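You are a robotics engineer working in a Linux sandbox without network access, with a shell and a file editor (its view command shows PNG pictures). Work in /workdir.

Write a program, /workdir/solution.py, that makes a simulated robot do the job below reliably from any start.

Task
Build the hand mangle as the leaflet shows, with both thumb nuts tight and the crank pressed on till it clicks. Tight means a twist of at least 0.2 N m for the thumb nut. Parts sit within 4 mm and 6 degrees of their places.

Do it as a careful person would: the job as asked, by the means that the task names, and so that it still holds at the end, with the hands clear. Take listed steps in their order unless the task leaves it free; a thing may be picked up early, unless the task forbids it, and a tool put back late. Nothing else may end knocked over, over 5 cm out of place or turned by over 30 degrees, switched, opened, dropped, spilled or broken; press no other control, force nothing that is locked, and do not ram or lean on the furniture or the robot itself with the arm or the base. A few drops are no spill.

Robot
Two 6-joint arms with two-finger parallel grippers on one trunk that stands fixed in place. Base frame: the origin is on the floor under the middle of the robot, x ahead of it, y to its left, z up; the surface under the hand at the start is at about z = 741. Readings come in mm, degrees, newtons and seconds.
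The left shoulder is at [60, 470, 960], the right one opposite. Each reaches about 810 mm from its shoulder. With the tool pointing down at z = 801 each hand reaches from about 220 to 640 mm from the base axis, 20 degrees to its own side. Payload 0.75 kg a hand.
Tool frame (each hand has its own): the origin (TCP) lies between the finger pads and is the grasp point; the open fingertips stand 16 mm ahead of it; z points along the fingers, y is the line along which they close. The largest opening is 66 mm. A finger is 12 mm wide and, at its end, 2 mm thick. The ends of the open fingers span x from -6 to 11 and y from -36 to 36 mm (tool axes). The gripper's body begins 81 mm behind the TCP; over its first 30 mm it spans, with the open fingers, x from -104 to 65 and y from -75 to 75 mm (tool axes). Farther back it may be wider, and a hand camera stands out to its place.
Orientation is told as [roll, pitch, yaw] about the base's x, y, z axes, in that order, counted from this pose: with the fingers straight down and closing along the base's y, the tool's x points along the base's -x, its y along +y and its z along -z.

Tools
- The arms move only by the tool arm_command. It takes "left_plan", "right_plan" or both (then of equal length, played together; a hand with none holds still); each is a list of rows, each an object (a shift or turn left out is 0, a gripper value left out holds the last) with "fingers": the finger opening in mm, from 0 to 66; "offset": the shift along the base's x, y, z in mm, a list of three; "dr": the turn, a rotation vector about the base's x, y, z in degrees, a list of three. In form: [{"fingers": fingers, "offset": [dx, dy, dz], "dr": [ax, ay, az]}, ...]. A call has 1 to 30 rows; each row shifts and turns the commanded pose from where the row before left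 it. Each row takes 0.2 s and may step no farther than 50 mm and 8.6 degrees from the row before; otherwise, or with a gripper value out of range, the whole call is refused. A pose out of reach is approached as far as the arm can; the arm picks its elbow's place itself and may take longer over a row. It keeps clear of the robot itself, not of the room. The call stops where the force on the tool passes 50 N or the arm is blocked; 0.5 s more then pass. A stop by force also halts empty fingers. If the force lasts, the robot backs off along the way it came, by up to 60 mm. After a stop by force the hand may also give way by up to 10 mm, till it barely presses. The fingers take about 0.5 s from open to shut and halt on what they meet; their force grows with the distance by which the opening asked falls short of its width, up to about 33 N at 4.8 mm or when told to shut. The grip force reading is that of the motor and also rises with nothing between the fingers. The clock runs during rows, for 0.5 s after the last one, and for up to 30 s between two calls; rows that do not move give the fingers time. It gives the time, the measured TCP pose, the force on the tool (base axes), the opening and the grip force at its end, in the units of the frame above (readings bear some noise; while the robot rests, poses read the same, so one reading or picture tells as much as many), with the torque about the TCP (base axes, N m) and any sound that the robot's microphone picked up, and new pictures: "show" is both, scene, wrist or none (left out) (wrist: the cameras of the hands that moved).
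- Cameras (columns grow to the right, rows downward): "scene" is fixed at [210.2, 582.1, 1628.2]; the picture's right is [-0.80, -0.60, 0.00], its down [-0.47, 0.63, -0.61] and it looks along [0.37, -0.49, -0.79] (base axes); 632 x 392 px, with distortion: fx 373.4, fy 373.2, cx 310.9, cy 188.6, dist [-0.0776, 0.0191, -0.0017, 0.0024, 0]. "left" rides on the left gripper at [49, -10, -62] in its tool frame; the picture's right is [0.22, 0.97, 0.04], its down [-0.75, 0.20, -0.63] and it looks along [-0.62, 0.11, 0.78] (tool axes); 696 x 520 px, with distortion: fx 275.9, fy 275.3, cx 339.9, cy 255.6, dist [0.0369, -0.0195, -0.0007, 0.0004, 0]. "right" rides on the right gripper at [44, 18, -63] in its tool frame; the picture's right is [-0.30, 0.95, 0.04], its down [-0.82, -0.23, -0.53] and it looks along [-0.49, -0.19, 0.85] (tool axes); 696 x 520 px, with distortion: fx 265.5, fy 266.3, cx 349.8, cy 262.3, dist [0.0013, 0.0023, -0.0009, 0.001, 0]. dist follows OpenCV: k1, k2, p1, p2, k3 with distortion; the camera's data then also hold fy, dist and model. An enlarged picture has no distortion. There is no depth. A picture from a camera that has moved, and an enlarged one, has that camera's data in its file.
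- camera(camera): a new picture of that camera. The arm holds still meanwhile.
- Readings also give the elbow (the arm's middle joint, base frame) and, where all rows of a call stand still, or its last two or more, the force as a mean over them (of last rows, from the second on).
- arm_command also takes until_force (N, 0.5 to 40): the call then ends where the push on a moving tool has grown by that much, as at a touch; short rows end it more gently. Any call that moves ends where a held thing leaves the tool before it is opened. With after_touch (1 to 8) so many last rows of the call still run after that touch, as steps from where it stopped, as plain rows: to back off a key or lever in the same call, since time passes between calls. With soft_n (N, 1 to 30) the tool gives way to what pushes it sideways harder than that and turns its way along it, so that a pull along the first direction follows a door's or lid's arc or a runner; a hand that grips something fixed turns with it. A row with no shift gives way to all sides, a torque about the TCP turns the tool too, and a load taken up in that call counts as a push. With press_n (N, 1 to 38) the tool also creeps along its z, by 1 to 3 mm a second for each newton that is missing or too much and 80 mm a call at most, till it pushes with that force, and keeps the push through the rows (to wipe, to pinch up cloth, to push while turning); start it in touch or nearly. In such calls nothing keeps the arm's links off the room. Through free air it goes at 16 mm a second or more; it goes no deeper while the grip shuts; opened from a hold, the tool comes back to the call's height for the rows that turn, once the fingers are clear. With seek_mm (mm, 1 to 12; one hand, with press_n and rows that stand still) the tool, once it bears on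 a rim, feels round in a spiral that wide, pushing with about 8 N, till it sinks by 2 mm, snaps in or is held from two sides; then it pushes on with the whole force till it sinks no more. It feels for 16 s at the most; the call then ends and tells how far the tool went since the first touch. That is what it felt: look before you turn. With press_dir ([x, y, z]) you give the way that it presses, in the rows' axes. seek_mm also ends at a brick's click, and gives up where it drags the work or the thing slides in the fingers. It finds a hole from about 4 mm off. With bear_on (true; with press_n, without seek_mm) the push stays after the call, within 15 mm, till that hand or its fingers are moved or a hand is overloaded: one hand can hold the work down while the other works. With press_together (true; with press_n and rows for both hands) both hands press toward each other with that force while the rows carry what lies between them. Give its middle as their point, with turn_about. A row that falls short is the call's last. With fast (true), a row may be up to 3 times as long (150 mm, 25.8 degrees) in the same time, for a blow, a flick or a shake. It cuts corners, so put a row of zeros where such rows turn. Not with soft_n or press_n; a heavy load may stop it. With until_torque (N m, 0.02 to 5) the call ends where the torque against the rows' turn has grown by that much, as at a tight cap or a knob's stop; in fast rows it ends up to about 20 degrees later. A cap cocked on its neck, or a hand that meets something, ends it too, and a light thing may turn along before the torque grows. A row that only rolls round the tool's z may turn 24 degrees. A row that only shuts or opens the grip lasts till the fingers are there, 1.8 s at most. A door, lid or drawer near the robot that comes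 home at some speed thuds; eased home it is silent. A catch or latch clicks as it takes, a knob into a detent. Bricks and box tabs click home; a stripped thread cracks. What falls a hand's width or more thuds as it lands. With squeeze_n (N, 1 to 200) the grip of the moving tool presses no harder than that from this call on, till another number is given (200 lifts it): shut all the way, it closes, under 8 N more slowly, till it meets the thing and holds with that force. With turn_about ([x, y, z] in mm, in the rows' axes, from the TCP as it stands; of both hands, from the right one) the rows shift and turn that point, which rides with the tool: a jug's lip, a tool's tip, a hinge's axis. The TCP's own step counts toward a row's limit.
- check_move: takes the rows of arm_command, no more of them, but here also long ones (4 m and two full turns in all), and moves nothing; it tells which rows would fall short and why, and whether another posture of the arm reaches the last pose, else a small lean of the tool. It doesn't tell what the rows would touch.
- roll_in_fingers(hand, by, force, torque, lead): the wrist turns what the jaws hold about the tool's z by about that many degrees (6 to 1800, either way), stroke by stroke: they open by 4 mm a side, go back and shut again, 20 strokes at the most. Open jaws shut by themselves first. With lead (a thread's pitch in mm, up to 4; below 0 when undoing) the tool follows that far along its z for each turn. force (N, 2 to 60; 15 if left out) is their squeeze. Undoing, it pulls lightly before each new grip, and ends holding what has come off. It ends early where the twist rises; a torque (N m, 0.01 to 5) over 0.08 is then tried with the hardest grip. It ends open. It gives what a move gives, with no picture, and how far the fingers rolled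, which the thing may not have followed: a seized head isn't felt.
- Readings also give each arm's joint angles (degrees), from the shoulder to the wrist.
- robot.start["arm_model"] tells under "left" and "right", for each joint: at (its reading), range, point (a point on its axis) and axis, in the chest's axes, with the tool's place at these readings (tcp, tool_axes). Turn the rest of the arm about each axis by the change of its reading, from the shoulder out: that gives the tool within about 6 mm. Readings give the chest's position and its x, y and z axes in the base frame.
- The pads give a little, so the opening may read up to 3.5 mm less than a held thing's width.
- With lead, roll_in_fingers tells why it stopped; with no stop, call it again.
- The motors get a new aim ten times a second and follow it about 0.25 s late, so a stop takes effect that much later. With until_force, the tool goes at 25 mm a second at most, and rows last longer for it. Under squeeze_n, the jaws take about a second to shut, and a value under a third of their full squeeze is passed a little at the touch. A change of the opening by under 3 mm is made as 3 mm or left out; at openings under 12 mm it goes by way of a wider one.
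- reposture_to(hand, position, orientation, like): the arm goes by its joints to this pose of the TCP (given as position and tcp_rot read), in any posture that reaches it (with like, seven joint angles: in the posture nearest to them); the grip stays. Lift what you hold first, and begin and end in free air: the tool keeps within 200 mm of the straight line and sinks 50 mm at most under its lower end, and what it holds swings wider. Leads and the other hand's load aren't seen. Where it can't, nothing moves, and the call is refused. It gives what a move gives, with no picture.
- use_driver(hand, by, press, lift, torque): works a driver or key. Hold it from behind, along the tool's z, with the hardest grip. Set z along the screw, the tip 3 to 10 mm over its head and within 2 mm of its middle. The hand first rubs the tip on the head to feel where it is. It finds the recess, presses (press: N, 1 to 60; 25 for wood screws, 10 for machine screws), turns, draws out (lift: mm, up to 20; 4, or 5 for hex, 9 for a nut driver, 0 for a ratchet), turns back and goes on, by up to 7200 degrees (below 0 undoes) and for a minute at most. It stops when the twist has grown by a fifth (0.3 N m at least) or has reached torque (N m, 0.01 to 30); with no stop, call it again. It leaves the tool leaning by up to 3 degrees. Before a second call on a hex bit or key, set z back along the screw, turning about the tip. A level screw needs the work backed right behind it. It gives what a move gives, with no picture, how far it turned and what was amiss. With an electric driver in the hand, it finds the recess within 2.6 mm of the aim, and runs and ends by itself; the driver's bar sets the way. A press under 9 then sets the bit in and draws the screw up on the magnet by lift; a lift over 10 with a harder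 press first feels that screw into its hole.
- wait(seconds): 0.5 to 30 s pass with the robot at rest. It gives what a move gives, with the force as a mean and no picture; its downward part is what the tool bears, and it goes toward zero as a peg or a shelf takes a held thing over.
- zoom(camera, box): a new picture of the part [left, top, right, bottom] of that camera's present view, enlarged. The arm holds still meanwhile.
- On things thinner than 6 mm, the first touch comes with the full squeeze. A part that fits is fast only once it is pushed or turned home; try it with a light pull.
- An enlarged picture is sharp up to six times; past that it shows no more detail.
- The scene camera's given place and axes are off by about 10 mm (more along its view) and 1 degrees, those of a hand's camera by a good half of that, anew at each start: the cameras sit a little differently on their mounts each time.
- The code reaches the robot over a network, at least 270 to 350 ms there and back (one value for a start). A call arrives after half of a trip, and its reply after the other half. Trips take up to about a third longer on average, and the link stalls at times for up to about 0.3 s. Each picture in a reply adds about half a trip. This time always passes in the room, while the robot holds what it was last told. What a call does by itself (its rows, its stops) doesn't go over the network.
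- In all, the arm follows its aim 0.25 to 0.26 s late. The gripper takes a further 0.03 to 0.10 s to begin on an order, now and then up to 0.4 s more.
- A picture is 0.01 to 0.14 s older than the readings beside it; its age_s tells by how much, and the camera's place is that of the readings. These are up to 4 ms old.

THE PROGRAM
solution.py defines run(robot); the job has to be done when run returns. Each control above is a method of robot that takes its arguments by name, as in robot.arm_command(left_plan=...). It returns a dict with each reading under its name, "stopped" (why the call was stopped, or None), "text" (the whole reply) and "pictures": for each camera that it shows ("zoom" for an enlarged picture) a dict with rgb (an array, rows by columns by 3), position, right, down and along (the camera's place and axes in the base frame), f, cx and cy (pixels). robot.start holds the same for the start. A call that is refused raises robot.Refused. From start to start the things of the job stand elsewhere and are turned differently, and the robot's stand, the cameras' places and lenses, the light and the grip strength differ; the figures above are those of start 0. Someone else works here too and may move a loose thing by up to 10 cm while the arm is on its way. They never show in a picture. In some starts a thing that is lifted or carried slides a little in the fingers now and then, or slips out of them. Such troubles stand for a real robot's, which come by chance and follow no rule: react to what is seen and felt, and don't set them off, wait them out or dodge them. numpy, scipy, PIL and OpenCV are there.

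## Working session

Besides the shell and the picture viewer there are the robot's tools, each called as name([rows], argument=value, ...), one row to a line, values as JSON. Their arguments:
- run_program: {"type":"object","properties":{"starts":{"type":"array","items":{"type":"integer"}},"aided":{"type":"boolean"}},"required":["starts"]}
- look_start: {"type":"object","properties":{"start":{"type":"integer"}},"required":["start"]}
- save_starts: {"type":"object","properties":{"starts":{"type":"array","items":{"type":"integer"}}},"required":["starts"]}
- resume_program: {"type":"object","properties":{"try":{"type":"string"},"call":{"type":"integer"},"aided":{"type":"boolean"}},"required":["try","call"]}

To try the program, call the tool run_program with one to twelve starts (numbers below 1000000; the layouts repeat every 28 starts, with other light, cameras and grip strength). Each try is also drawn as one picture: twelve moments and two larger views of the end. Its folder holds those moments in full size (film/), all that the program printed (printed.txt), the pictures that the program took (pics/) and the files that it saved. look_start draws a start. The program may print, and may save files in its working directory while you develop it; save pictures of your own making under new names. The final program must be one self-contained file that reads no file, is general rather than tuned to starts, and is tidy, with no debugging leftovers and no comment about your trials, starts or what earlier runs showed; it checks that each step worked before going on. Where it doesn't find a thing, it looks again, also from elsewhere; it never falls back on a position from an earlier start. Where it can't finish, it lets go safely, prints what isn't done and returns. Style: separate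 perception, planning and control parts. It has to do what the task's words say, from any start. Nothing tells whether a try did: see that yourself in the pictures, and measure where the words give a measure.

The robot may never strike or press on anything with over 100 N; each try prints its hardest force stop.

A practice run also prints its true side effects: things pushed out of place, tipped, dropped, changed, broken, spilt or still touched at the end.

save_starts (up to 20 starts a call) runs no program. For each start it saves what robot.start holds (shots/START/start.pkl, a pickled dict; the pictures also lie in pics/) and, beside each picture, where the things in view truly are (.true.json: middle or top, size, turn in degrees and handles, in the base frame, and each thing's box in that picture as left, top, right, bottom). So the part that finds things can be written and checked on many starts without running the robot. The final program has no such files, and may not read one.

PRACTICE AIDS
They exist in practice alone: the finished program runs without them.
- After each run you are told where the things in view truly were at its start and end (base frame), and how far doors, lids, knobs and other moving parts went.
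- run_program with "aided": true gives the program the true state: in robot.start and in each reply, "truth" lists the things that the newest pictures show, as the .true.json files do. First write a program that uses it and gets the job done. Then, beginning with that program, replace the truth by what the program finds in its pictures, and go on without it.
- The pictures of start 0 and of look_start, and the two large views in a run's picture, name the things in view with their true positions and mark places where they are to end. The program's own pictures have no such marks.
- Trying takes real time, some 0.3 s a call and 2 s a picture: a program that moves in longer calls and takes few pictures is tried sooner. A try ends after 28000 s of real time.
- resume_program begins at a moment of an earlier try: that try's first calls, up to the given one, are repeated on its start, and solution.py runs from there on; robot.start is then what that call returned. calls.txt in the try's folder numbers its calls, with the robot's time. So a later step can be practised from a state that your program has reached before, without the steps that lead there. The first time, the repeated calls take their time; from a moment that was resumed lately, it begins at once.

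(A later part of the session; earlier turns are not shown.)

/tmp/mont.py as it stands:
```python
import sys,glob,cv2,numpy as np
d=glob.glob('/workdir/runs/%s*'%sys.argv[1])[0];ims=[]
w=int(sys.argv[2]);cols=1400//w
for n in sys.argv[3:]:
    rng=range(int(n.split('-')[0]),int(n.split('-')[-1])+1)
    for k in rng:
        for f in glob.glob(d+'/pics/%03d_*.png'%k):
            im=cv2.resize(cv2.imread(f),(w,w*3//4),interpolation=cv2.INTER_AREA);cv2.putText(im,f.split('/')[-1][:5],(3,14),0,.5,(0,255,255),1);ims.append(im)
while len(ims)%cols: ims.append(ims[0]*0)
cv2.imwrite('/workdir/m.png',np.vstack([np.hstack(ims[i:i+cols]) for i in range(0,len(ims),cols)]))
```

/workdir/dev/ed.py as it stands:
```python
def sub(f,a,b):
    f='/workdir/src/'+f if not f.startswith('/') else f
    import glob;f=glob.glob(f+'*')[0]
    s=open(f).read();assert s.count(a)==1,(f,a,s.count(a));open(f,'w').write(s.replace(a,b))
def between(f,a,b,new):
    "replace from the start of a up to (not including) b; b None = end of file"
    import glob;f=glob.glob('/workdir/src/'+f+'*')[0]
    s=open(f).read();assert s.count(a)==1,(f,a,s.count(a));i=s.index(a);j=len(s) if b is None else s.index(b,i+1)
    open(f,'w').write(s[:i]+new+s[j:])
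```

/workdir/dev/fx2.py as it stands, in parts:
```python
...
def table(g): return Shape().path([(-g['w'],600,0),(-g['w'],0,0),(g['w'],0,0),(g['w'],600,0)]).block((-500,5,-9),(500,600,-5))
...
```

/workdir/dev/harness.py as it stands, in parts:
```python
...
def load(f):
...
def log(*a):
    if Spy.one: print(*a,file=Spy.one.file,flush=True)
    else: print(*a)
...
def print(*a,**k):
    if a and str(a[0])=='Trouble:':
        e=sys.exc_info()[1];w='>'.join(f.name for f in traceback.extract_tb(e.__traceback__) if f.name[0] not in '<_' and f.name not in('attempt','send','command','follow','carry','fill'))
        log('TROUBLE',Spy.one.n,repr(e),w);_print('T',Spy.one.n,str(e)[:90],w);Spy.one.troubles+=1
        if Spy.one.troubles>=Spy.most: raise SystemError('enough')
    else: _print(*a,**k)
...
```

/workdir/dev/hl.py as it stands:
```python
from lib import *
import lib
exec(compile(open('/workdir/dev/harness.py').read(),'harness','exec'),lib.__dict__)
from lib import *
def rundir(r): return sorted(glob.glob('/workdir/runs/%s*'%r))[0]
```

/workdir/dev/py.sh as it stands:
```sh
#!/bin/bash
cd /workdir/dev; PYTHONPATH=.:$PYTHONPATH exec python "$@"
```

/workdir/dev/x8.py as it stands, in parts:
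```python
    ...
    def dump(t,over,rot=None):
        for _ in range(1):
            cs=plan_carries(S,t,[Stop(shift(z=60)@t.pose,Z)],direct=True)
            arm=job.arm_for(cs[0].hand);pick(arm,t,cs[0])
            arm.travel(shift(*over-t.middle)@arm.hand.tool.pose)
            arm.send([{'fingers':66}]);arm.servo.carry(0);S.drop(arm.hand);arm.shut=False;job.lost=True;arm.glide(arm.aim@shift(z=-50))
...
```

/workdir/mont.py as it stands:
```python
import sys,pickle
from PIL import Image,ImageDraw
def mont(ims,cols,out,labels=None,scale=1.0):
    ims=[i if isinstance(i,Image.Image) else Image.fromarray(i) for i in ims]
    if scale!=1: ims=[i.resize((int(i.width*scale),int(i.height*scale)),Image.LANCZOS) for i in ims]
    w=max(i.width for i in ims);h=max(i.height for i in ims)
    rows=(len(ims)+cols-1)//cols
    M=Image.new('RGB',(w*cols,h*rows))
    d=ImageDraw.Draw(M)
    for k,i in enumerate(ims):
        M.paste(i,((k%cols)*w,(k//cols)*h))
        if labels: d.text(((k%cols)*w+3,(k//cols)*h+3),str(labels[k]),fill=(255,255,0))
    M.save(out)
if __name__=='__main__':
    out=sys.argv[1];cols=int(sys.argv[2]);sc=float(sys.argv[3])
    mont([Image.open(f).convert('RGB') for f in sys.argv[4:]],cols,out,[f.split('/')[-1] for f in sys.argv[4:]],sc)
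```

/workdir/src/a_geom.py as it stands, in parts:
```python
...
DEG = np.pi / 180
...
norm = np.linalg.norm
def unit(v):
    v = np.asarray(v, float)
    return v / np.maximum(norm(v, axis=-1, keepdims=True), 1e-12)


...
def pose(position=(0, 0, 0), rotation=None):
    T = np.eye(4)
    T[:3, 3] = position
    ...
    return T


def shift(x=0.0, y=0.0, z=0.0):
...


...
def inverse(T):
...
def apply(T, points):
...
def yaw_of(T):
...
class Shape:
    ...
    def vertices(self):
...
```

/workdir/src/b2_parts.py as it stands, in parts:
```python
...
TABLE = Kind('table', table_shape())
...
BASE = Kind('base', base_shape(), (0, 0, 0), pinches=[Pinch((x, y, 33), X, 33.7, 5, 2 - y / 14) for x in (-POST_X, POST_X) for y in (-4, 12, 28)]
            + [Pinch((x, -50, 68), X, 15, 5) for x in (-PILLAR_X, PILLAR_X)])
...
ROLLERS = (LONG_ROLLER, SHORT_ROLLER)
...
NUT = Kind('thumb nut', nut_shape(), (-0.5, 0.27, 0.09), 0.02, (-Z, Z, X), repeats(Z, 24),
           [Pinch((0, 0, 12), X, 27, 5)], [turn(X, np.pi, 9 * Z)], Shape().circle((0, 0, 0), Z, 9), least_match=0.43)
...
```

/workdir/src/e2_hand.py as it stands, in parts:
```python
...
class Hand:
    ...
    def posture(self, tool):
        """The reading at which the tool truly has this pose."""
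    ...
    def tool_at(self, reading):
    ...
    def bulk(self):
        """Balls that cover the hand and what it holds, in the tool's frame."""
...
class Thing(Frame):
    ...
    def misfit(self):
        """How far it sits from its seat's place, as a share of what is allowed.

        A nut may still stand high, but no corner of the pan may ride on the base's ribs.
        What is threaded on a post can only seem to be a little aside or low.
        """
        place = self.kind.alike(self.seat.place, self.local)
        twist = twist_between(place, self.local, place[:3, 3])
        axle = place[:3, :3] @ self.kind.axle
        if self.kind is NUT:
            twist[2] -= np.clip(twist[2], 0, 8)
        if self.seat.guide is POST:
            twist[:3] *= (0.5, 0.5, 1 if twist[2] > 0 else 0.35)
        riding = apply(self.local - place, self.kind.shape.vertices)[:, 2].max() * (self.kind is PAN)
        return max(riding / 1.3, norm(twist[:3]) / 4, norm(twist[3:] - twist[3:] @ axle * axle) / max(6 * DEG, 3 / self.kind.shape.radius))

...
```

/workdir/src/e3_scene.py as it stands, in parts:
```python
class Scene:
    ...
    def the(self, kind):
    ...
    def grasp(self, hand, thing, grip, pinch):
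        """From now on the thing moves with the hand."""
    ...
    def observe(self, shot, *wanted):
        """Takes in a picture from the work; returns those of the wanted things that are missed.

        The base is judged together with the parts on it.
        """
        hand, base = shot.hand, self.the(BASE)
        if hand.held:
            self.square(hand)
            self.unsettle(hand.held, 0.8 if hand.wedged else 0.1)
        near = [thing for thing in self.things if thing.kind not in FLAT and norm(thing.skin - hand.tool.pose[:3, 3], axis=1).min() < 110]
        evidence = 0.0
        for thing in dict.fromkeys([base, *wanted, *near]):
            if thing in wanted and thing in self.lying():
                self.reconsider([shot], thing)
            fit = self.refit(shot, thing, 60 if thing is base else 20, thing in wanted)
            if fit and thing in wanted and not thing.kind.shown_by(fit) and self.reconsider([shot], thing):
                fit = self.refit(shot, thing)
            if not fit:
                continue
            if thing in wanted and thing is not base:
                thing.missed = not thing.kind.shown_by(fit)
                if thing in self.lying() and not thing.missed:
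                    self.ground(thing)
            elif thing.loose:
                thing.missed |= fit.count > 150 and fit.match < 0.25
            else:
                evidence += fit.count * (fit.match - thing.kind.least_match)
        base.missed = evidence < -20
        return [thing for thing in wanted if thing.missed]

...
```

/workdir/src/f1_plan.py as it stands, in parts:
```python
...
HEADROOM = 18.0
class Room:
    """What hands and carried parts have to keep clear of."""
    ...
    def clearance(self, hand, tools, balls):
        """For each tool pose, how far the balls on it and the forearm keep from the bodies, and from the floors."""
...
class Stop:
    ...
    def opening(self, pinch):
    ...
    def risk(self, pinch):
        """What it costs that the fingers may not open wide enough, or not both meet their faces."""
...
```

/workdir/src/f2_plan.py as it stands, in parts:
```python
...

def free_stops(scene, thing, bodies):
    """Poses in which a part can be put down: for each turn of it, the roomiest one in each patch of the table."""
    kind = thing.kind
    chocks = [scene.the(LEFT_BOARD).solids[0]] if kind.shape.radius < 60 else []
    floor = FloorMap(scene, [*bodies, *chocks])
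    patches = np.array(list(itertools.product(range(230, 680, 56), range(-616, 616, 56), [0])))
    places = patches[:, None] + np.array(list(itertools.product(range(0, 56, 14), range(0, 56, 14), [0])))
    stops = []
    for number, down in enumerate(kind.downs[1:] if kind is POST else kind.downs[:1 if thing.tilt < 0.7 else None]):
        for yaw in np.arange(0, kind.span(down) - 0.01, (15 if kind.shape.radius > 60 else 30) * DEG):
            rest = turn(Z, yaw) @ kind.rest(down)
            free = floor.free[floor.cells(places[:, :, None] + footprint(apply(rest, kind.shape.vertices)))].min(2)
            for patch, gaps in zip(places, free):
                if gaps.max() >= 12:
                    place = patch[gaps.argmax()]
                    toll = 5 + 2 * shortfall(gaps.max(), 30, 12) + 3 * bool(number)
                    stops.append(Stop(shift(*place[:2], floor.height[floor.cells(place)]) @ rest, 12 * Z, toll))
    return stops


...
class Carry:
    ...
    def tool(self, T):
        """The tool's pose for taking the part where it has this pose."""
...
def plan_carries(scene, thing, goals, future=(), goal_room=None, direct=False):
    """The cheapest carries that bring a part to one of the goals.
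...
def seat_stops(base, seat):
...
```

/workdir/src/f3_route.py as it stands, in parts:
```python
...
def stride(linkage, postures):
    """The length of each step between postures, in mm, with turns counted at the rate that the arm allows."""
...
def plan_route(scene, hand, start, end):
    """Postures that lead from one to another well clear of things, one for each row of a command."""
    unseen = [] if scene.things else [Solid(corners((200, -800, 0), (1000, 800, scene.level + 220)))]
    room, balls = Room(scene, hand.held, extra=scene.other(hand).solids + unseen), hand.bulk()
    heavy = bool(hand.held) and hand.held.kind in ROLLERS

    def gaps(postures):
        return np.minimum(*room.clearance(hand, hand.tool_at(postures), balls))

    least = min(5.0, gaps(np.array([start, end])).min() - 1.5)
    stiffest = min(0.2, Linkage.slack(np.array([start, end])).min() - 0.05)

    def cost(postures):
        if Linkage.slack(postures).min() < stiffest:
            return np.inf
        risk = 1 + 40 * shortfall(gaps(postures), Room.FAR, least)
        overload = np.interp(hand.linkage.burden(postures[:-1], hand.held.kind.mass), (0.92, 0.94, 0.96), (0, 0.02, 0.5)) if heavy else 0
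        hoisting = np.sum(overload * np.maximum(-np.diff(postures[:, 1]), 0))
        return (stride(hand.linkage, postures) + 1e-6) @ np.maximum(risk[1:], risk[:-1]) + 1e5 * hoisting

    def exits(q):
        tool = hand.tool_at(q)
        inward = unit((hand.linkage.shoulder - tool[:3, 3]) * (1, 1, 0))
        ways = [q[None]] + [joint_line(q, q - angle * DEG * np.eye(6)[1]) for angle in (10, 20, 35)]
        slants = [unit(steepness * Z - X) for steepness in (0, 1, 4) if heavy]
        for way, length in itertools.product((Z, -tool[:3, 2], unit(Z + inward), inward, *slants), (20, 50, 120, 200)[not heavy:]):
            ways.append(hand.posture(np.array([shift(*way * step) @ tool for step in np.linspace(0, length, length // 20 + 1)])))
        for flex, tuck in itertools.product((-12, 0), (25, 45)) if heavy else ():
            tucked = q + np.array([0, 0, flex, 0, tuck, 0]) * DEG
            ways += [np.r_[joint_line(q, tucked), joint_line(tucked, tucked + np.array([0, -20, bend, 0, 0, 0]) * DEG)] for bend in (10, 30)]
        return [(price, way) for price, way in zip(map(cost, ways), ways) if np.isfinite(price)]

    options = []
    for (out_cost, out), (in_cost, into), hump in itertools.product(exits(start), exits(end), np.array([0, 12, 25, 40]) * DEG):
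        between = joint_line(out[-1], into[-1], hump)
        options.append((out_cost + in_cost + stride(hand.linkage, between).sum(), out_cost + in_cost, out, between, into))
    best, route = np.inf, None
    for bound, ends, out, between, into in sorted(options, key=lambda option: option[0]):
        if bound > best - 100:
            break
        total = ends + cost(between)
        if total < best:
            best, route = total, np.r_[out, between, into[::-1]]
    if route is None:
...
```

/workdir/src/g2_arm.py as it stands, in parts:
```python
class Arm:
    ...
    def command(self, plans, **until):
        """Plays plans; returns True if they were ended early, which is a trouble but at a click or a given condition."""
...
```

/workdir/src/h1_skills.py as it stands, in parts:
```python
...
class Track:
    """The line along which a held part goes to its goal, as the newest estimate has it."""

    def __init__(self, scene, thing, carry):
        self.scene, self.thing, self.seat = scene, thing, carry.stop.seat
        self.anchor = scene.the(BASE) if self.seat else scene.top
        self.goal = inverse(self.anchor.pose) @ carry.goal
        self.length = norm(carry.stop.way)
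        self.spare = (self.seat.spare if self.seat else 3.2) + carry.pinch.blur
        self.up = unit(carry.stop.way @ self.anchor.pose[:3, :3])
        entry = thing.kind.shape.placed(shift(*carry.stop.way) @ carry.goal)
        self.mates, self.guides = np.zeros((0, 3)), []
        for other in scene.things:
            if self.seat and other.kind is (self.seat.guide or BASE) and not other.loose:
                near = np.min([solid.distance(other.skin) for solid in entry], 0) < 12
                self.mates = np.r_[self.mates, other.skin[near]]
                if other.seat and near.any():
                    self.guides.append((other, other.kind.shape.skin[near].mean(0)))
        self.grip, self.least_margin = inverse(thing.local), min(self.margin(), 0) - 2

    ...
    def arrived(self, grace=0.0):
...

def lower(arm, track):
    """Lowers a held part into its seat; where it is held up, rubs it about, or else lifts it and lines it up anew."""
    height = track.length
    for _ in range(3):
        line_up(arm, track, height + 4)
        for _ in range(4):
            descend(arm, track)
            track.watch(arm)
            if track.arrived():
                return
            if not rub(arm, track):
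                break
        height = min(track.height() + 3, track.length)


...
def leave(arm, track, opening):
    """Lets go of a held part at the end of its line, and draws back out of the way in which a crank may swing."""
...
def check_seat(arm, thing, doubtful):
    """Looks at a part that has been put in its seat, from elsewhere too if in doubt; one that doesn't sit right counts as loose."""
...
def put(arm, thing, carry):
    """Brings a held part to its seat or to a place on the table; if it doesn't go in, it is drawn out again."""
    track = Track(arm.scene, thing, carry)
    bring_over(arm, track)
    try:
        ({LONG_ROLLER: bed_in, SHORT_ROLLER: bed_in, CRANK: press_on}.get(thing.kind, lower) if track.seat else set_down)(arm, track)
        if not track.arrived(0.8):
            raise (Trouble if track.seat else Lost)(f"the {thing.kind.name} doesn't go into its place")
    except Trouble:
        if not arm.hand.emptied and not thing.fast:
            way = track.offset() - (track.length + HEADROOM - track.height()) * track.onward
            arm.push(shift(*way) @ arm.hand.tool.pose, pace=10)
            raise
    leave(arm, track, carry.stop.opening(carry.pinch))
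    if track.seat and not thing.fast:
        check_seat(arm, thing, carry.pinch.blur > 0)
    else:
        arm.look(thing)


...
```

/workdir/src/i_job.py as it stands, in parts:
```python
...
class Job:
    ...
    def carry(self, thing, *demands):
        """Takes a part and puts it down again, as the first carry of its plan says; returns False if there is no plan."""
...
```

View /workdir/m1.png

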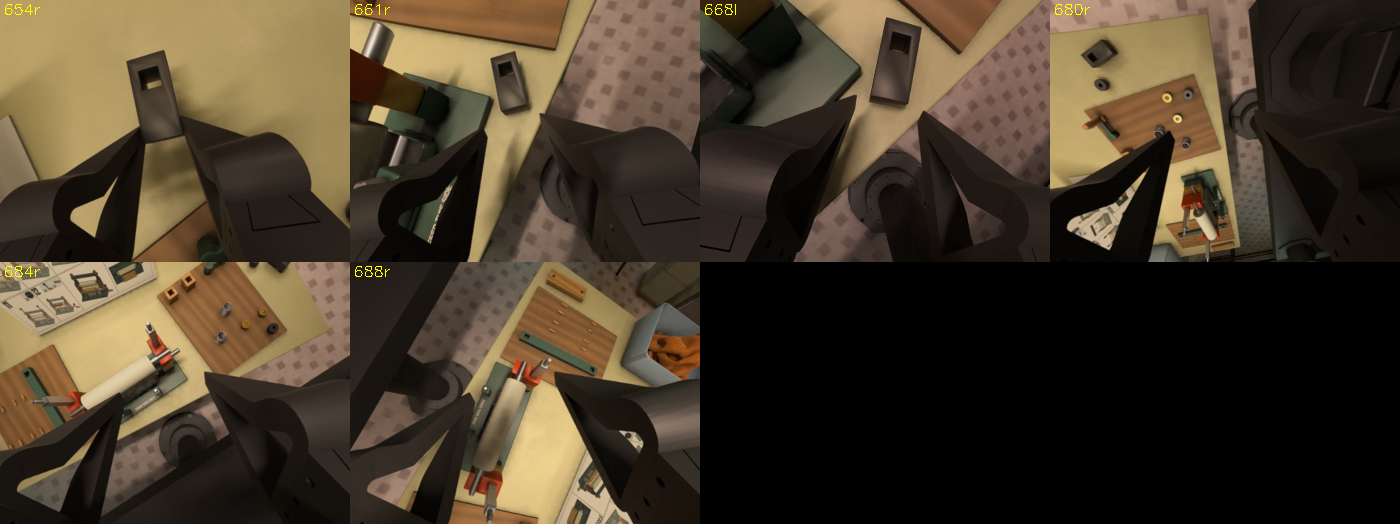

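```bash
cd /workdir; cat > /tmp/cases.py <<'E'
from hl import *
import sys,pickle,time
out=[]
for run in sys.argv[2:]:
    d=rundir(run)
    for f in sorted(glob.glob(d+'/ck_*.pkl'))[3:]:
        job=load(f);sc=job.scene
        pairs=[p for p in job.pairs() if p[1]]
        if not pairs or any(h.held for h in sc.hands.values()): continue
        seat,thing=pairs[0]
        cs=plan_carries(sc,thing,seat_stops(sc.the(BASE).pose,seat))
        if not cs: continue
        c=cs[0]
        out.append((f,sc.things.index(thing),c.hand.name,c.grip,c.pinch,c.tool(thing.pose),c.goal,c.stop.way,bool(c.stop.seat),bool(c.stop.giver)))
    print(run,'table',sc.the(TABLE).pose[:3,3].round(),round(yaw_of(sc.the(TABLE).pose)/DEG),flush=True)
pickle.dump(out,open(sys.argv[1],'wb'))
E
cat dev/lib.py | head
timeout 200 dev/py.sh /tmp/cases.py /tmp/c1.pkl 062_start112 062_start115 & timeout 200 dev/py.sh /tmp/cases.py /tmp/c2.pkl 060_start95 062_start122; wait
python - <<'E'
import glob,re
n=0
for f in sorted(glob.glob('/workdir/runs/0[56]*/log.txt')):
    L=open(f).read().split('\n')
    for i,l in enumerate(L):
        if l.startswith('PUT nut') and ' seat ' in l:
            j=i+1
            while j<len(L) and L[j].startswith(' '): j+=1
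            k=sum('nut*' in x for x in L[i:j]);n+=1
            if k>7 or L[j].startswith('TROUBLE'): print(f.split('/')[3],k,L[j][:90])
print(n)
E
```

```text
import glob,pickle,sys,os,time
sys.path.insert(0,'/workdir')
def _load():
    for f in sorted(glob.glob('/workdir/src/*.py')):
        exec(compile(open(f).read(),f,'exec'),globals())
_load()
from mont import mont
np.set_printoptions(precision=2,suppress=True,linewidth=170)
def campose(c):
    A=np.array([c['right'],c['down'],c['along']],float).T
062_start112 table [278.  27. 741.] -98
062_start115 table [277. -84. 733.] -84
060_start95 table [327. -30. 740.] -97
062_start122 table [256. -22. 741.] -85
051_start9 9 CK 913 nut
052_start15 11 CK 853 nut
052_start15 9 CK 885 tighten
053_start18 9 CK 687 tighten
053_start19 8 CK 791 tighten
054_start31 9 CK 807 tighten
055_start32 9 CK 671 nut
055_start37 8 CK 798 nut
055_start41 9 CK 739 tighten
059_start26 8 CK 792 nut
059_start43 9 CK 887 nut
059_start47 9 CK 798 tighten
060_start100 8 CK 689 nut
060_start107 5 TROUBLE 879 Trouble('the thumb nut has moved in the fingers') put>lower>line_up>watch
060_start107 1 TROUBLE 882 Lost("the right camera doesn't show the thumb nut in its place") put>bring_ove
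060_start98 8 CK 805 nut
062_start112 8 CK 684 nut
062_start112 8 CK 713 tighten
062_start115 9 CK 721 nut
062_start117 8 CK 755 tighten
062_start121 8 CK 697 nut
062_start124 8 CK 798 nut
062_start124 8 CK 827 tighten
100
```

```bash
cd /workdir; cat > /tmp/routes.py <<'E'
from hl import *
import lib,sys,pickle,time
def hz(sc,P):
    x,y,z=apply(inverse(sc.the(TABLE).pose),P).T
    ins=np.minimum(y,598-np.abs(x))
    return np.exp(-np.maximum(ins,0)/(10+0.2*np.maximum(z,0))),ins,z
R=[];t0=time.time()
for f,n,name,grip,pinch,tool,goal,way,seat,giver in pickle.load(open(sys.argv[1],'rb')):
    sc=load(f).scene;thing=sc.things[n];hand=sc.hands[name]
    local=inverse(tool)@thing.pose;lift=thing.lift
    sc.grasp(hand,thing,grip,pinch);thing.local=local;hand.opening=pinch.width
    o=sc.other(hand);job=None
    q0=hand.posture(shift(z=lift+HEADROOM)@tool);q1=hand.posture(shift(*way+HEADROOM*unit(way))@goal@inverse(local))
    import types
    other=sc.other;sc.other=lambda h: types.SimpleNamespace(solids=[])
    try: r=plan_route(sc,hand,q0,q1)
    except Trouble: print('none',f);continue
    T=hand.tool_at(r);P=(T@local)[:,:3]@np.r_[thing.kind.shape.middle,1]
    h,ins,z=hz(sc,P);g=np.minimum(*Room(sc,thing).clearance(hand,T,hand.bulk()))
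    R.append((h.sum(),len(r),z.mean(),g.min(),(ins<0).sum()))
    if len(sys.argv)>2 and h.sum()>2.5: print(f[-22:],thing.kind.name[:8],name,'rows',len(r),'haz %.1f'%h.sum(),'inset',ins[0].round(),ins.min().round(),ins[-1].round(),'zmax',z.max().round(),'zend',z[-1].round())
print(len(R),'hazard, rows, z, gap, rows off',np.mean(R,0),'time',round(time.time()-t0))
E
dev/py.sh /tmp/routes.py /tmp/c1.pkl v > /tmp/o1 2>&1 & dev/py.sh /tmp/routes.py /tmp/c2.pkl v > /tmp/o2 2>&1; wait; cat /tmp/o1 /tmp/o2
python - <<'E'
import cv2,numpy as np
d='/workdir/runs/065_start136/pics/'
ims=[cv2.resize(cv2.imread(d+n)[:230],None,fx=2,fy=2,interpolation=cv2.INTER_CUBIC) for n in ('821_right.png','841_left.png')]
cv2.imwrite('/workdir/m1.png',np.vstack(ims))
E
```

```text
2_start112/ck_0091.pkl drip pan left rows 41 haz 2.7 inset 278.0 171.0 171.0 zmax 485.0 zend 44.0
2_start112/ck_0184.pkl beech be right rows 49 haz 7.4 inset 338.0 44.0 44.0 zmax 536.0 zend 47.0
2_start112/ck_0200.pkl beech be left rows 40 haz 15.8 inset 23.0 19.0 177.0 zmax 331.0 zend 243.0
2_start112/ck_0496.pkl pressure left rows 42 haz 6.8 inset 54.0 54.0 192.0 zmax 392.0 zend 240.0
2_start112/ck_0654.pkl thumb nu left rows 47 haz 10.5 inset 33.0 33.0 192.0 zmax 395.0 zend 235.0
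2_start115/ck_0095.pkl drip pan right rows 37 haz 3.8 inset 78.0 72.0 273.0 zmax 461.0 zend 44.0
2_start115/ck_0237.pkl beech be right rows 14 haz 4.8 inset 23.0 8.0 41.0 zmax 131.0 zend 47.0
2_start115/ck_0253.pkl beech be left rows 39 haz 12.1 inset 42.0 38.0 184.0 zmax 314.0 zend 242.0
2_start115/ck_0303.pkl beech be right rows 36 haz 2.8 inset 59.0 59.0 154.0 zmax 313.0 zend 242.0
2_start115/ck_0339.pkl long axl left rows 28 haz 5.0 inset 183.0 79.0 154.0 zmax 485.0 zend 104.0
2_start115/ck_0749.pkl crank right rows 24 haz 5.7 inset 6.0 2.0 152.0 zmax 91.0 zend 91.0
2_start115/ck_0823.pkl crank right rows 24 haz 4.3 inset 17.0 16.0 151.0 zmax 124.0 zend 91.0
2_start115/ck_0893.pkl crank right rows 25 haz 5.3 inset 43.0 41.0 151.0 zmax 175.0 zend 91.0
52 hazard, rows, z, gap, rows off [  2.3  23.  205.8  17.2   0. ] time 26
60_start95/ck_0109.pkl drip pan left rows 41 haz 6.7 inset 283.0 -0.0 54.0 zmax 189.0 zend 40.0
60_start95/ck_0315.pkl long axl left rows 25 haz 3.1 inset 161.0 91.0 117.0 zmax 313.0 zend 104.0
60_start95/ck_0440.pkl red bear right rows 43 haz 2.9 inset 201.0 155.0 155.0 zmax 356.0 zend 248.0
60_start95/ck_0471.pkl short ax left rows 44 haz 8.8 inset 195.0 12.0 114.0 zmax 244.0 zend 148.0
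60_start95/ck_0564.pkl black be right rows 46 haz 2.7 inset 55.0 55.0 155.0 zmax 369.0 zend 237.0
60_start95/ck_0598.pkl pressure right rows 36 haz 4.4 inset 89.0 89.0 115.0 zmax 331.0 zend 240.0
60_start95/ck_0656.pkl top bar left rows 42 haz 4.2 inset 203.0 142.0 142.0 zmax 438.0 zend 233.0
60_start95/ck_0689.pkl washer right rows 34 haz 3.1 inset 148.0 115.0 115.0 zmax 360.0 zend 228.0
60_start95/ck_1095.pkl feed she left rows 18 haz 2.8 inset 89.0 38.0 59.0 zmax 265.0 zend 122.0
2_start122/ck_0229.pkl beech be right rows 14 haz 4.2 inset 218.0 -6.0 53.0 zmax 185.0 zend 47.0
2_start122/ck_0245.pkl beech be left rows 38 haz 9.9 inset 54.0 47.0 186.0 zmax 306.0 zend 242.0
2_start122/ck_0338.pkl red bear right rows 47 haz 3.8 inset 348.0 39.0 53.0 zmax 347.0 zend 52.0
2_start122/ck_0355.pkl red bear left rows 38 haz 10.2 inset 52.0 48.0 186.0 zmax 315.0 zend 248.0
59 hazard, rows, z, gap, rows off [  1.7  25.1 194.1  16.8   0.1] time 26
```

View /workdir/m1.png

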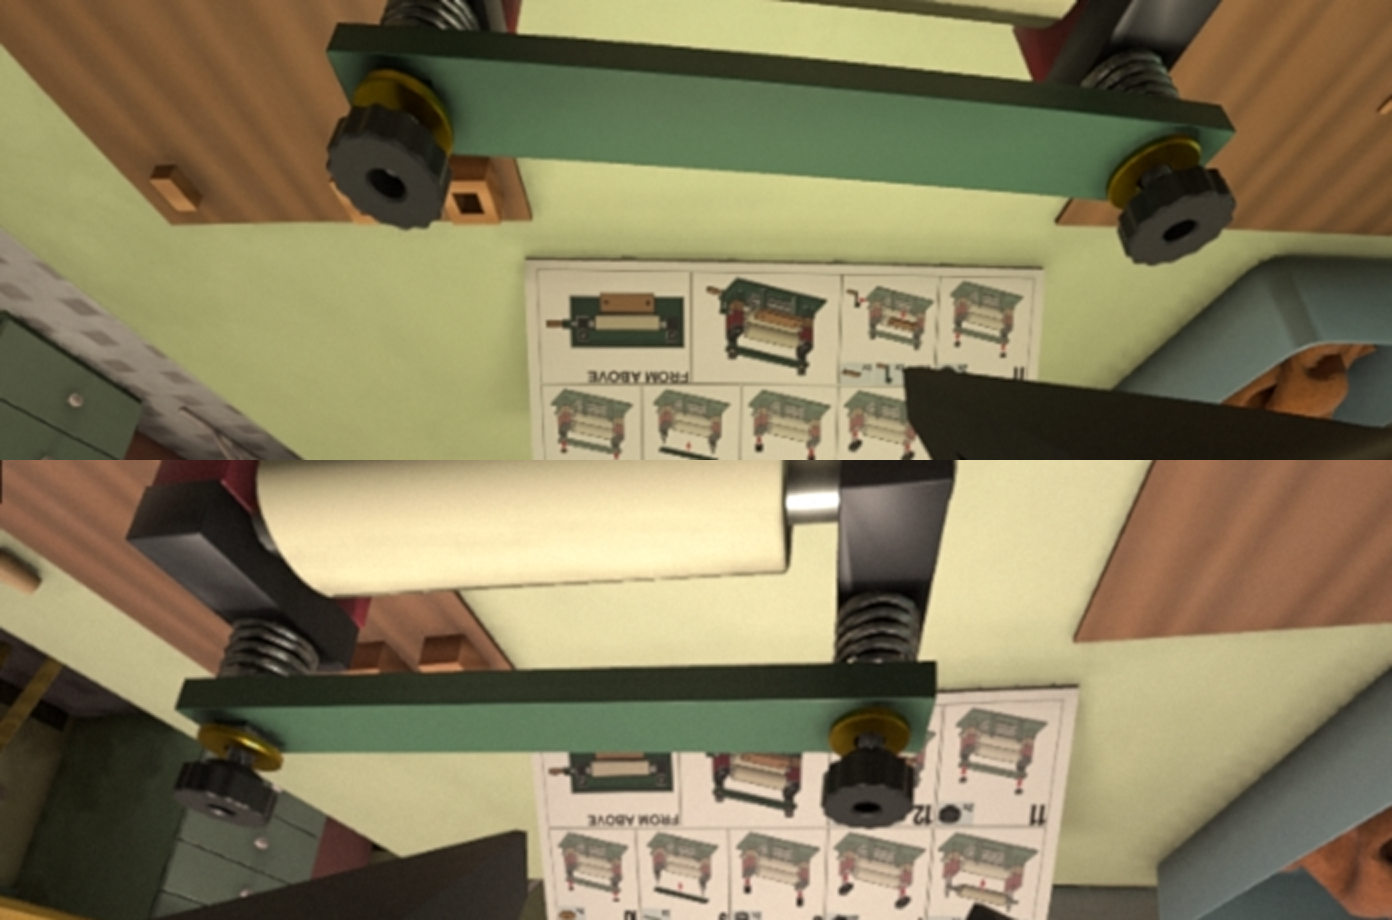

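```bash
cd /workdir/dev && python - <<'E'
from ed import *
sub('h1_skills','''def lower(arm, track):
    """Lowers a held part into its seat; where it is held up, rubs it about, or else lifts it and lines it up anew."""
    height = track.length
    for _ in range(3):
''','''def lower(arm, track):
    """Lowers a held part into its seat; where it is held up, rubs it about, or else lifts it and lines it up anew."""
    height = track.length
    for _ in range(1 if track.one_way else 3):
''')
sub('h1_skills','''    """The line along which a held part goes to its goal, as the newest estimate has it."""
''','''    """The line along which a held part goes to its goal, as the newest estimate has it.

    A nut goes one way only: drawn up again from its thread, it would take the post along.
    """
''')
sub('h1_skills','''        self.length = norm(carry.stop.way)
''','''        self.length, self.one_way = norm(carry.stop.way), bool(self.seat) and thing.kind is NUT
''')
sub('h1_skills','''if it doesn't go in, it is drawn out again."""
    track = Track(arm.scene, thing, carry)
''','''if it doesn't go in, it is drawn out again or looked at closely."""
    track = Track(arm.scene, thing, carry)
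''')
sub('h1_skills','''        if not track.arrived(0.8):
''','''        if not (track.arrived(0.8) or track.one_way):
''')
sub('h1_skills','''    leave(arm, track, carry.stop.opening(carry.pinch))
    if track.seat and not thing.fast:
        check_seat(arm, thing, carry.pinch.blur > 0)
''','''    doubtful = carry.pinch.blur > 0 or not track.arrived(0.8)
    leave(arm, track, carry.stop.opening(carry.pinch))
    if track.seat and not thing.fast:
        check_seat(arm, thing, doubtful)
''')
sub('e2_hand','np.clip(twist[2], 0, 8)','np.clip(twist[2], 0, 11)')
sub('f2_plan','''def free_stops(scene, thing, bodies):''','''def fall_risk(scene, points):
    """A rough chance that a part which is dropped at these points leaves the table."""
    along, inward, up = apply(inverse(scene.the(TABLE).pose), points).T
    inset = np.minimum(inward, TABLE.shape.vertices[:, 0].max() - np.abs(along))
    return np.exp(-np.maximum(inset, 0) / (10 + 0.2 * np.maximum(up, 0)))


def free_stops(scene, thing, bodies):''')
sub('f3_route','''    """Postures that lead from one to another well clear of things, one for each row of a command."""''',
 '''    """Postures that lead from one to another well clear of things, with a held part over the table; one for each row of a command."""''')
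sub('f3_route','''        overload = np.interp(''','''        if hand.held:
            risk += 15 * fall_risk(scene, hand.tool_at(postures)[:, :3] @ np.r_[apply(hand.held.local, hand.held.kind.shape.middle), 1])
        overload = np.interp(''')
E
cd /workdir; dev/py.sh /tmp/routes.py /tmp/c1.pkl v > /tmp/o1 2>&1 & dev/py.sh /tmp/routes.py /tmp/c2.pkl v > /tmp/o2 2>&1; wait; cat /tmp/o1 /tmp/o2
cd dev; python - <<'E'
from ed import *
sub('f3_route','''        slants = [unit(steepness * Z - X) for steepness in (0, 1, 4) if heavy]
''','''        slants = [unit(steepness * Z - X) for steepness in (0, 1, 4) if heavy]
        if hand.held and not heavy and fall_risk(scene, tool[:3, 3] + 200 * Z) > 0.1:
            slants = [unit((ahead, aside * np.sign(inward[1]), up)) for ahead, aside, up in ((1, 0, 2), (1, 2, 2), (1, 4, 2), (1, 6, 0), (1, 1, 4))]
''')
E
cd /workdir; dev/py.sh /tmp/routes.py /tmp/c1.pkl v > /tmp/o1 2>&1 & dev/py.sh /tmp/routes.py /tmp/c2.pkl v > /tmp/o2 2>&1; wait; cat /tmp/o1 /tmp/o2
```

```text
2_start112/ck_0184.pkl beech be right rows 69 haz 2.6 inset 331.0 44.0 44.0 zmax 249.0 zend 47.0
2_start112/ck_0200.pkl beech be left rows 40 haz 6.6 inset 41.0 36.0 177.0 zmax 326.0 zend 243.0
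2_start112/ck_0496.pkl pressure left rows 44 haz 3.2 inset 47.0 47.0 192.0 zmax 286.0 zend 240.0
2_start112/ck_0654.pkl thumb nu left rows 47 haz 3.4 inset 48.0 48.0 192.0 zmax 280.0 zend 235.0
2_start115/ck_0253.pkl beech be left rows 41 haz 7.9 inset 44.0 44.0 184.0 zmax 286.0 zend 242.0
52 hazard, rows, z, gap, rows off [  1.1  23.7 176.3  17.1   0. ] time 62
60_start95/ck_0315.pkl long axl left rows 25 haz 3.1 inset 161.0 91.0 117.0 zmax 313.0 zend 104.0
60_start95/ck_0471.pkl short ax left rows 45 haz 4.1 inset 195.0 114.0 114.0 zmax 349.0 zend 148.0
60_start95/ck_0598.pkl pressure right rows 36 haz 3.4 inset 138.0 115.0 115.0 zmax 293.0 zend 240.0
60_start95/ck_0656.pkl top bar left rows 43 haz 2.8 inset 203.0 142.0 142.0 zmax 353.0 zend 233.0
60_start95/ck_1095.pkl feed she left rows 23 haz 3.4 inset 86.0 59.0 59.0 zmax 273.0 zend 122.0
2_start122/ck_0245.pkl beech be left rows 39 haz 6.2 inset 57.0 44.0 186.0 zmax 327.0 zend 242.0
2_start122/ck_0355.pkl red bear left rows 39 haz 6.4 inset 54.0 46.0 186.0 zmax 332.0 zend 248.0
59 hazard, rows, z, gap, rows off [  1.   25.5 176.5  16.9   0. ] time 71
2_start112/ck_0184.pkl beech be right rows 69 haz 2.6 inset 331.0 44.0 44.0 zmax 249.0 zend 47.0
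2_start112/ck_0200.pkl beech be left rows 42 haz 2.8 inset 43.0 43.0 177.0 zmax 243.0 zend 243.0
2_start112/ck_0654.pkl thumb nu left rows 51 haz 2.8 inset 52.0 52.0 192.0 zmax 268.0 zend 235.0
52 hazard, rows, z, gap, rows off [  0.7  24.4 163.9  17.1   0. ] time 99
60_start95/ck_0315.pkl long axl left rows 25 haz 3.1 inset 161.0 91.0 117.0 zmax 313.0 zend 104.0
60_start95/ck_0471.pkl short ax left rows 45 haz 4.1 inset 195.0 114.0 114.0 zmax 349.0 zend 148.0
59 hazard, rows, z, gap, rows off [  0.7  26.  165.1  16.9   0. ] time 104
```

```bash
cd /workdir/dev && python - <<'E'
from ed import *
sub('f3_route','''        if hand.held:
            risk += 15 * fall_risk(scene, hand.tool_at(postures)[:, :3] @ np.r_[apply(hand.held.local, hand.held.kind.shape.middle), 1])
''','')
sub('f3_route','''    heavy = bool(hand.held) and hand.held.kind in ROLLERS

''','''    heavy = bool(hand.held) and hand.held.kind in ROLLERS
    light = bool(hand.held) and not heavy

    def length_of(postures, weights=1.0):
        """The weighted length of a way; stretches on which a light part could fall off the table count for more."""
        weights = weights + np.zeros(len(postures))
        if light:
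            weights += 15 * fall_risk(scene, hand.tool_at(postures)[:, :3] @ np.r_[apply(hand.held.local, hand.held.kind.shape.middle), 1])
        return (stride(hand.linkage, postures) + 1e-6) @ np.maximum(weights[1:], weights[:-1])

''')
sub('f3_route','''        return (stride(hand.linkage, postures) + 1e-6) @ np.maximum(risk[1:], risk[:-1]) + 1e5 * hoisting''','''        return length_of(postures, risk) + 1e5 * hoisting''')
sub('f3_route','out_cost + in_cost + stride(hand.linkage, between).sum()','out_cost + in_cost + length_of(between)')
sub('f3_route','if hand.held and not heavy and fall_risk','if light and fall_risk')
sub('f3_route','''    """Postures that lead from one to another well clear of things, with a held part over the table; one for each row of a command."""''',
'''    """Postures that lead from one to another well clear of things, one for each row of a command."""''')
sub('f2_plan','''12) + 3 * bool(number)
''','''12) + 3 * bool(number) + 3 * fall_risk(scene, place + (scene.level + 150) * Z)
''')
E
cd /workdir; (dev/py.sh /tmp/routes.py /tmp/c1.pkl v > /tmp/o1 2>&1 ) & (timeout 150 dev/py.sh /tmp/cases.py /tmp/c3.pkl 062_start112 >/tmp/o2 2>&1); wait; cat /tmp/o1 /tmp/o2
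cat > /tmp/cmp.py <<'E'
from hl import *
import pickle
A={c[0]:c for c in pickle.load(open('/tmp/c1.pkl','rb'))}
for c in pickle.load(open('/tmp/c3.pkl','rb')):
    a=A[c[0]]
    if not c[8] or not a[8]: print(c[0][-11:],a[2],a[6][:3,3].round(),'->',c[2],c[6][:3,3].round())
E
dev/py.sh /tmp/cmp.py; sed -n '/def find_table/,$p' src/e3_scene*
```

```text
2_start112/ck_0184.pkl beech be right rows 69 haz 2.6 inset 331.0 44.0 44.0 zmax 249.0 zend 47.0
2_start112/ck_0200.pkl beech be left rows 42 haz 2.8 inset 43.0 43.0 177.0 zmax 243.0 zend 243.0
2_start112/ck_0654.pkl thumb nu left rows 47 haz 3.0 inset 52.0 52.0 192.0 zmax 267.0 zend 235.0
2_start115/ck_0339.pkl long axl left rows 28 haz 5.0 inset 183.0 79.0 154.0 zmax 485.0 zend 104.0
52 hazard, rows, z, gap, rows off [  0.8  24.  167.1  17.1   0. ] time 48
062_start112 table [278.  27. 741.] -98
ck_0184.pkl right [328.  56. 741.] -> right [328.  56. 741.]
ck_0479.pkl right [314. -56. 741.] -> right [342.  84. 741.]
ck_0637.pkl right [314. -56. 741.] -> right [342.  28. 741.]
    def find_table(self, shots):
        field = EdgeField(shots, (100, -850), (1000, 850), self.level, 5, self.solids())
        near = np.mean([self.the(kind).middle for kind in BOARDS], 0) + 130 * X
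        T = field.scan(TABLE.shape, shift(y=-350), 2 * np.pi, weights=field.around(near, 110))[0][1]
        self.add(TABLE, T, errors())
```

```bash
cd /workdir && python dev/clean.py && python -c "import solution" && diff solution.py solution_066.py; cp solution.py solution_067.py; cp -r src src_bak_067
```

```text
unused []
undefined set()
lines 3440 longest 150 prints 3 open []
1392c1392
<             twist[2] -= np.clip(twist[2], 0, 11)
---
>             twist[2] -= np.clip(twist[2], 0, 8)
2006,2012d2005
< def fall_risk(scene, points):
<     """A rough chance that a part which is dropped at these points leaves the table."""
<     along, inward, up = apply(inverse(scene.the(TABLE).pose), points).T
<     inset = np.minimum(inward, TABLE.shape.vertices[:, 0].max() - np.abs(along))
<     return np.exp(-np.maximum(inset, 0) / (10 + 0.2 * np.maximum(up, 0)))
< 
< 
2028c2021
<                     toll = 5 + 2 * shortfall(gaps.max(), 30, 12) + 3 * bool(number) + 3 * fall_risk(scene, place + (scene.level + 150) * Z)
---
>                     toll = 5 + 2 * shortfall(gaps.max(), 30, 12) + 3 * bool(number)
2371,2378d2363
<     light = bool(hand.held) and not heavy
< 
<     def length_of(postures, weights=1.0):
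<         """The weighted length of a way; stretches on which a light part could fall off the table count for more."""
<         weights = weights + np.zeros(len(postures))
<         if light:
<             weights += 15 * fall_risk(scene, hand.tool_at(postures)[:, :3] @ np.r_[apply(hand.held.local, hand.held.kind.shape.middle), 1])
<         return (stride(hand.linkage, postures) + 1e-6) @ np.maximum(weights[1:], weights[:-1])
2392c2377
<         return length_of(postures, risk) + 1e5 * hoisting
---
>         return (stride(hand.linkage, postures) + 1e-6) @ np.maximum(risk[1:], risk[:-1]) + 1e5 * hoisting
2399,2400d2383
<         if light and fall_risk(scene, tool[:3, 3] + 200 * Z) > 0.1:
<             slants = [unit((ahead, aside * np.sign(inward[1]), up)) for ahead, aside, up in ((1, 0, 2), (1, 2, 2), (1, 4, 2), (1, 6, 0), (1, 1, 4))]
2411c2394
<         options.append((out_cost + in_cost + length_of(between), out_cost + in_cost, out, between, into))
---
>         options.append((out_cost + in_cost + stride(hand.linkage, between).sum(), out_cost + in_cost, out, between, into))
2817,2820c2800
<     """The line along which a held part goes to its goal, as the newest estimate has it.
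< 
<     A nut goes one way only: drawn up again from its thread, it would take the post along.
<     """
---
>     """The line along which a held part goes to its goal, as the newest estimate has it."""
2826c2806
<         self.length, self.one_way = norm(carry.stop.way), bool(self.seat) and thing.kind is NUT
---
>         self.length = norm(carry.stop.way)
2956c2936
<     for _ in range(1 if track.one_way else 3):
---
>     for _ in range(3):
3050c3030
<     """Brings a held part to its seat or to a place on the table; if it doesn't go in, it is drawn out again or looked at closely."""
---
>     """Brings a held part to its seat or to a place on the table; if it doesn't go in, it is drawn out again."""
3055c3035
<         if not (track.arrived(0.8) or track.one_way):
---
>         if not track.arrived(0.8):
3062d3041
<     doubtful = carry.pinch.blur > 0 or not track.arrived(0.8)
3065c3044
<         check_seat(arm, thing, doubtful)
---
>         check_seat(arm, thing, carry.pinch.blur > 0)
```

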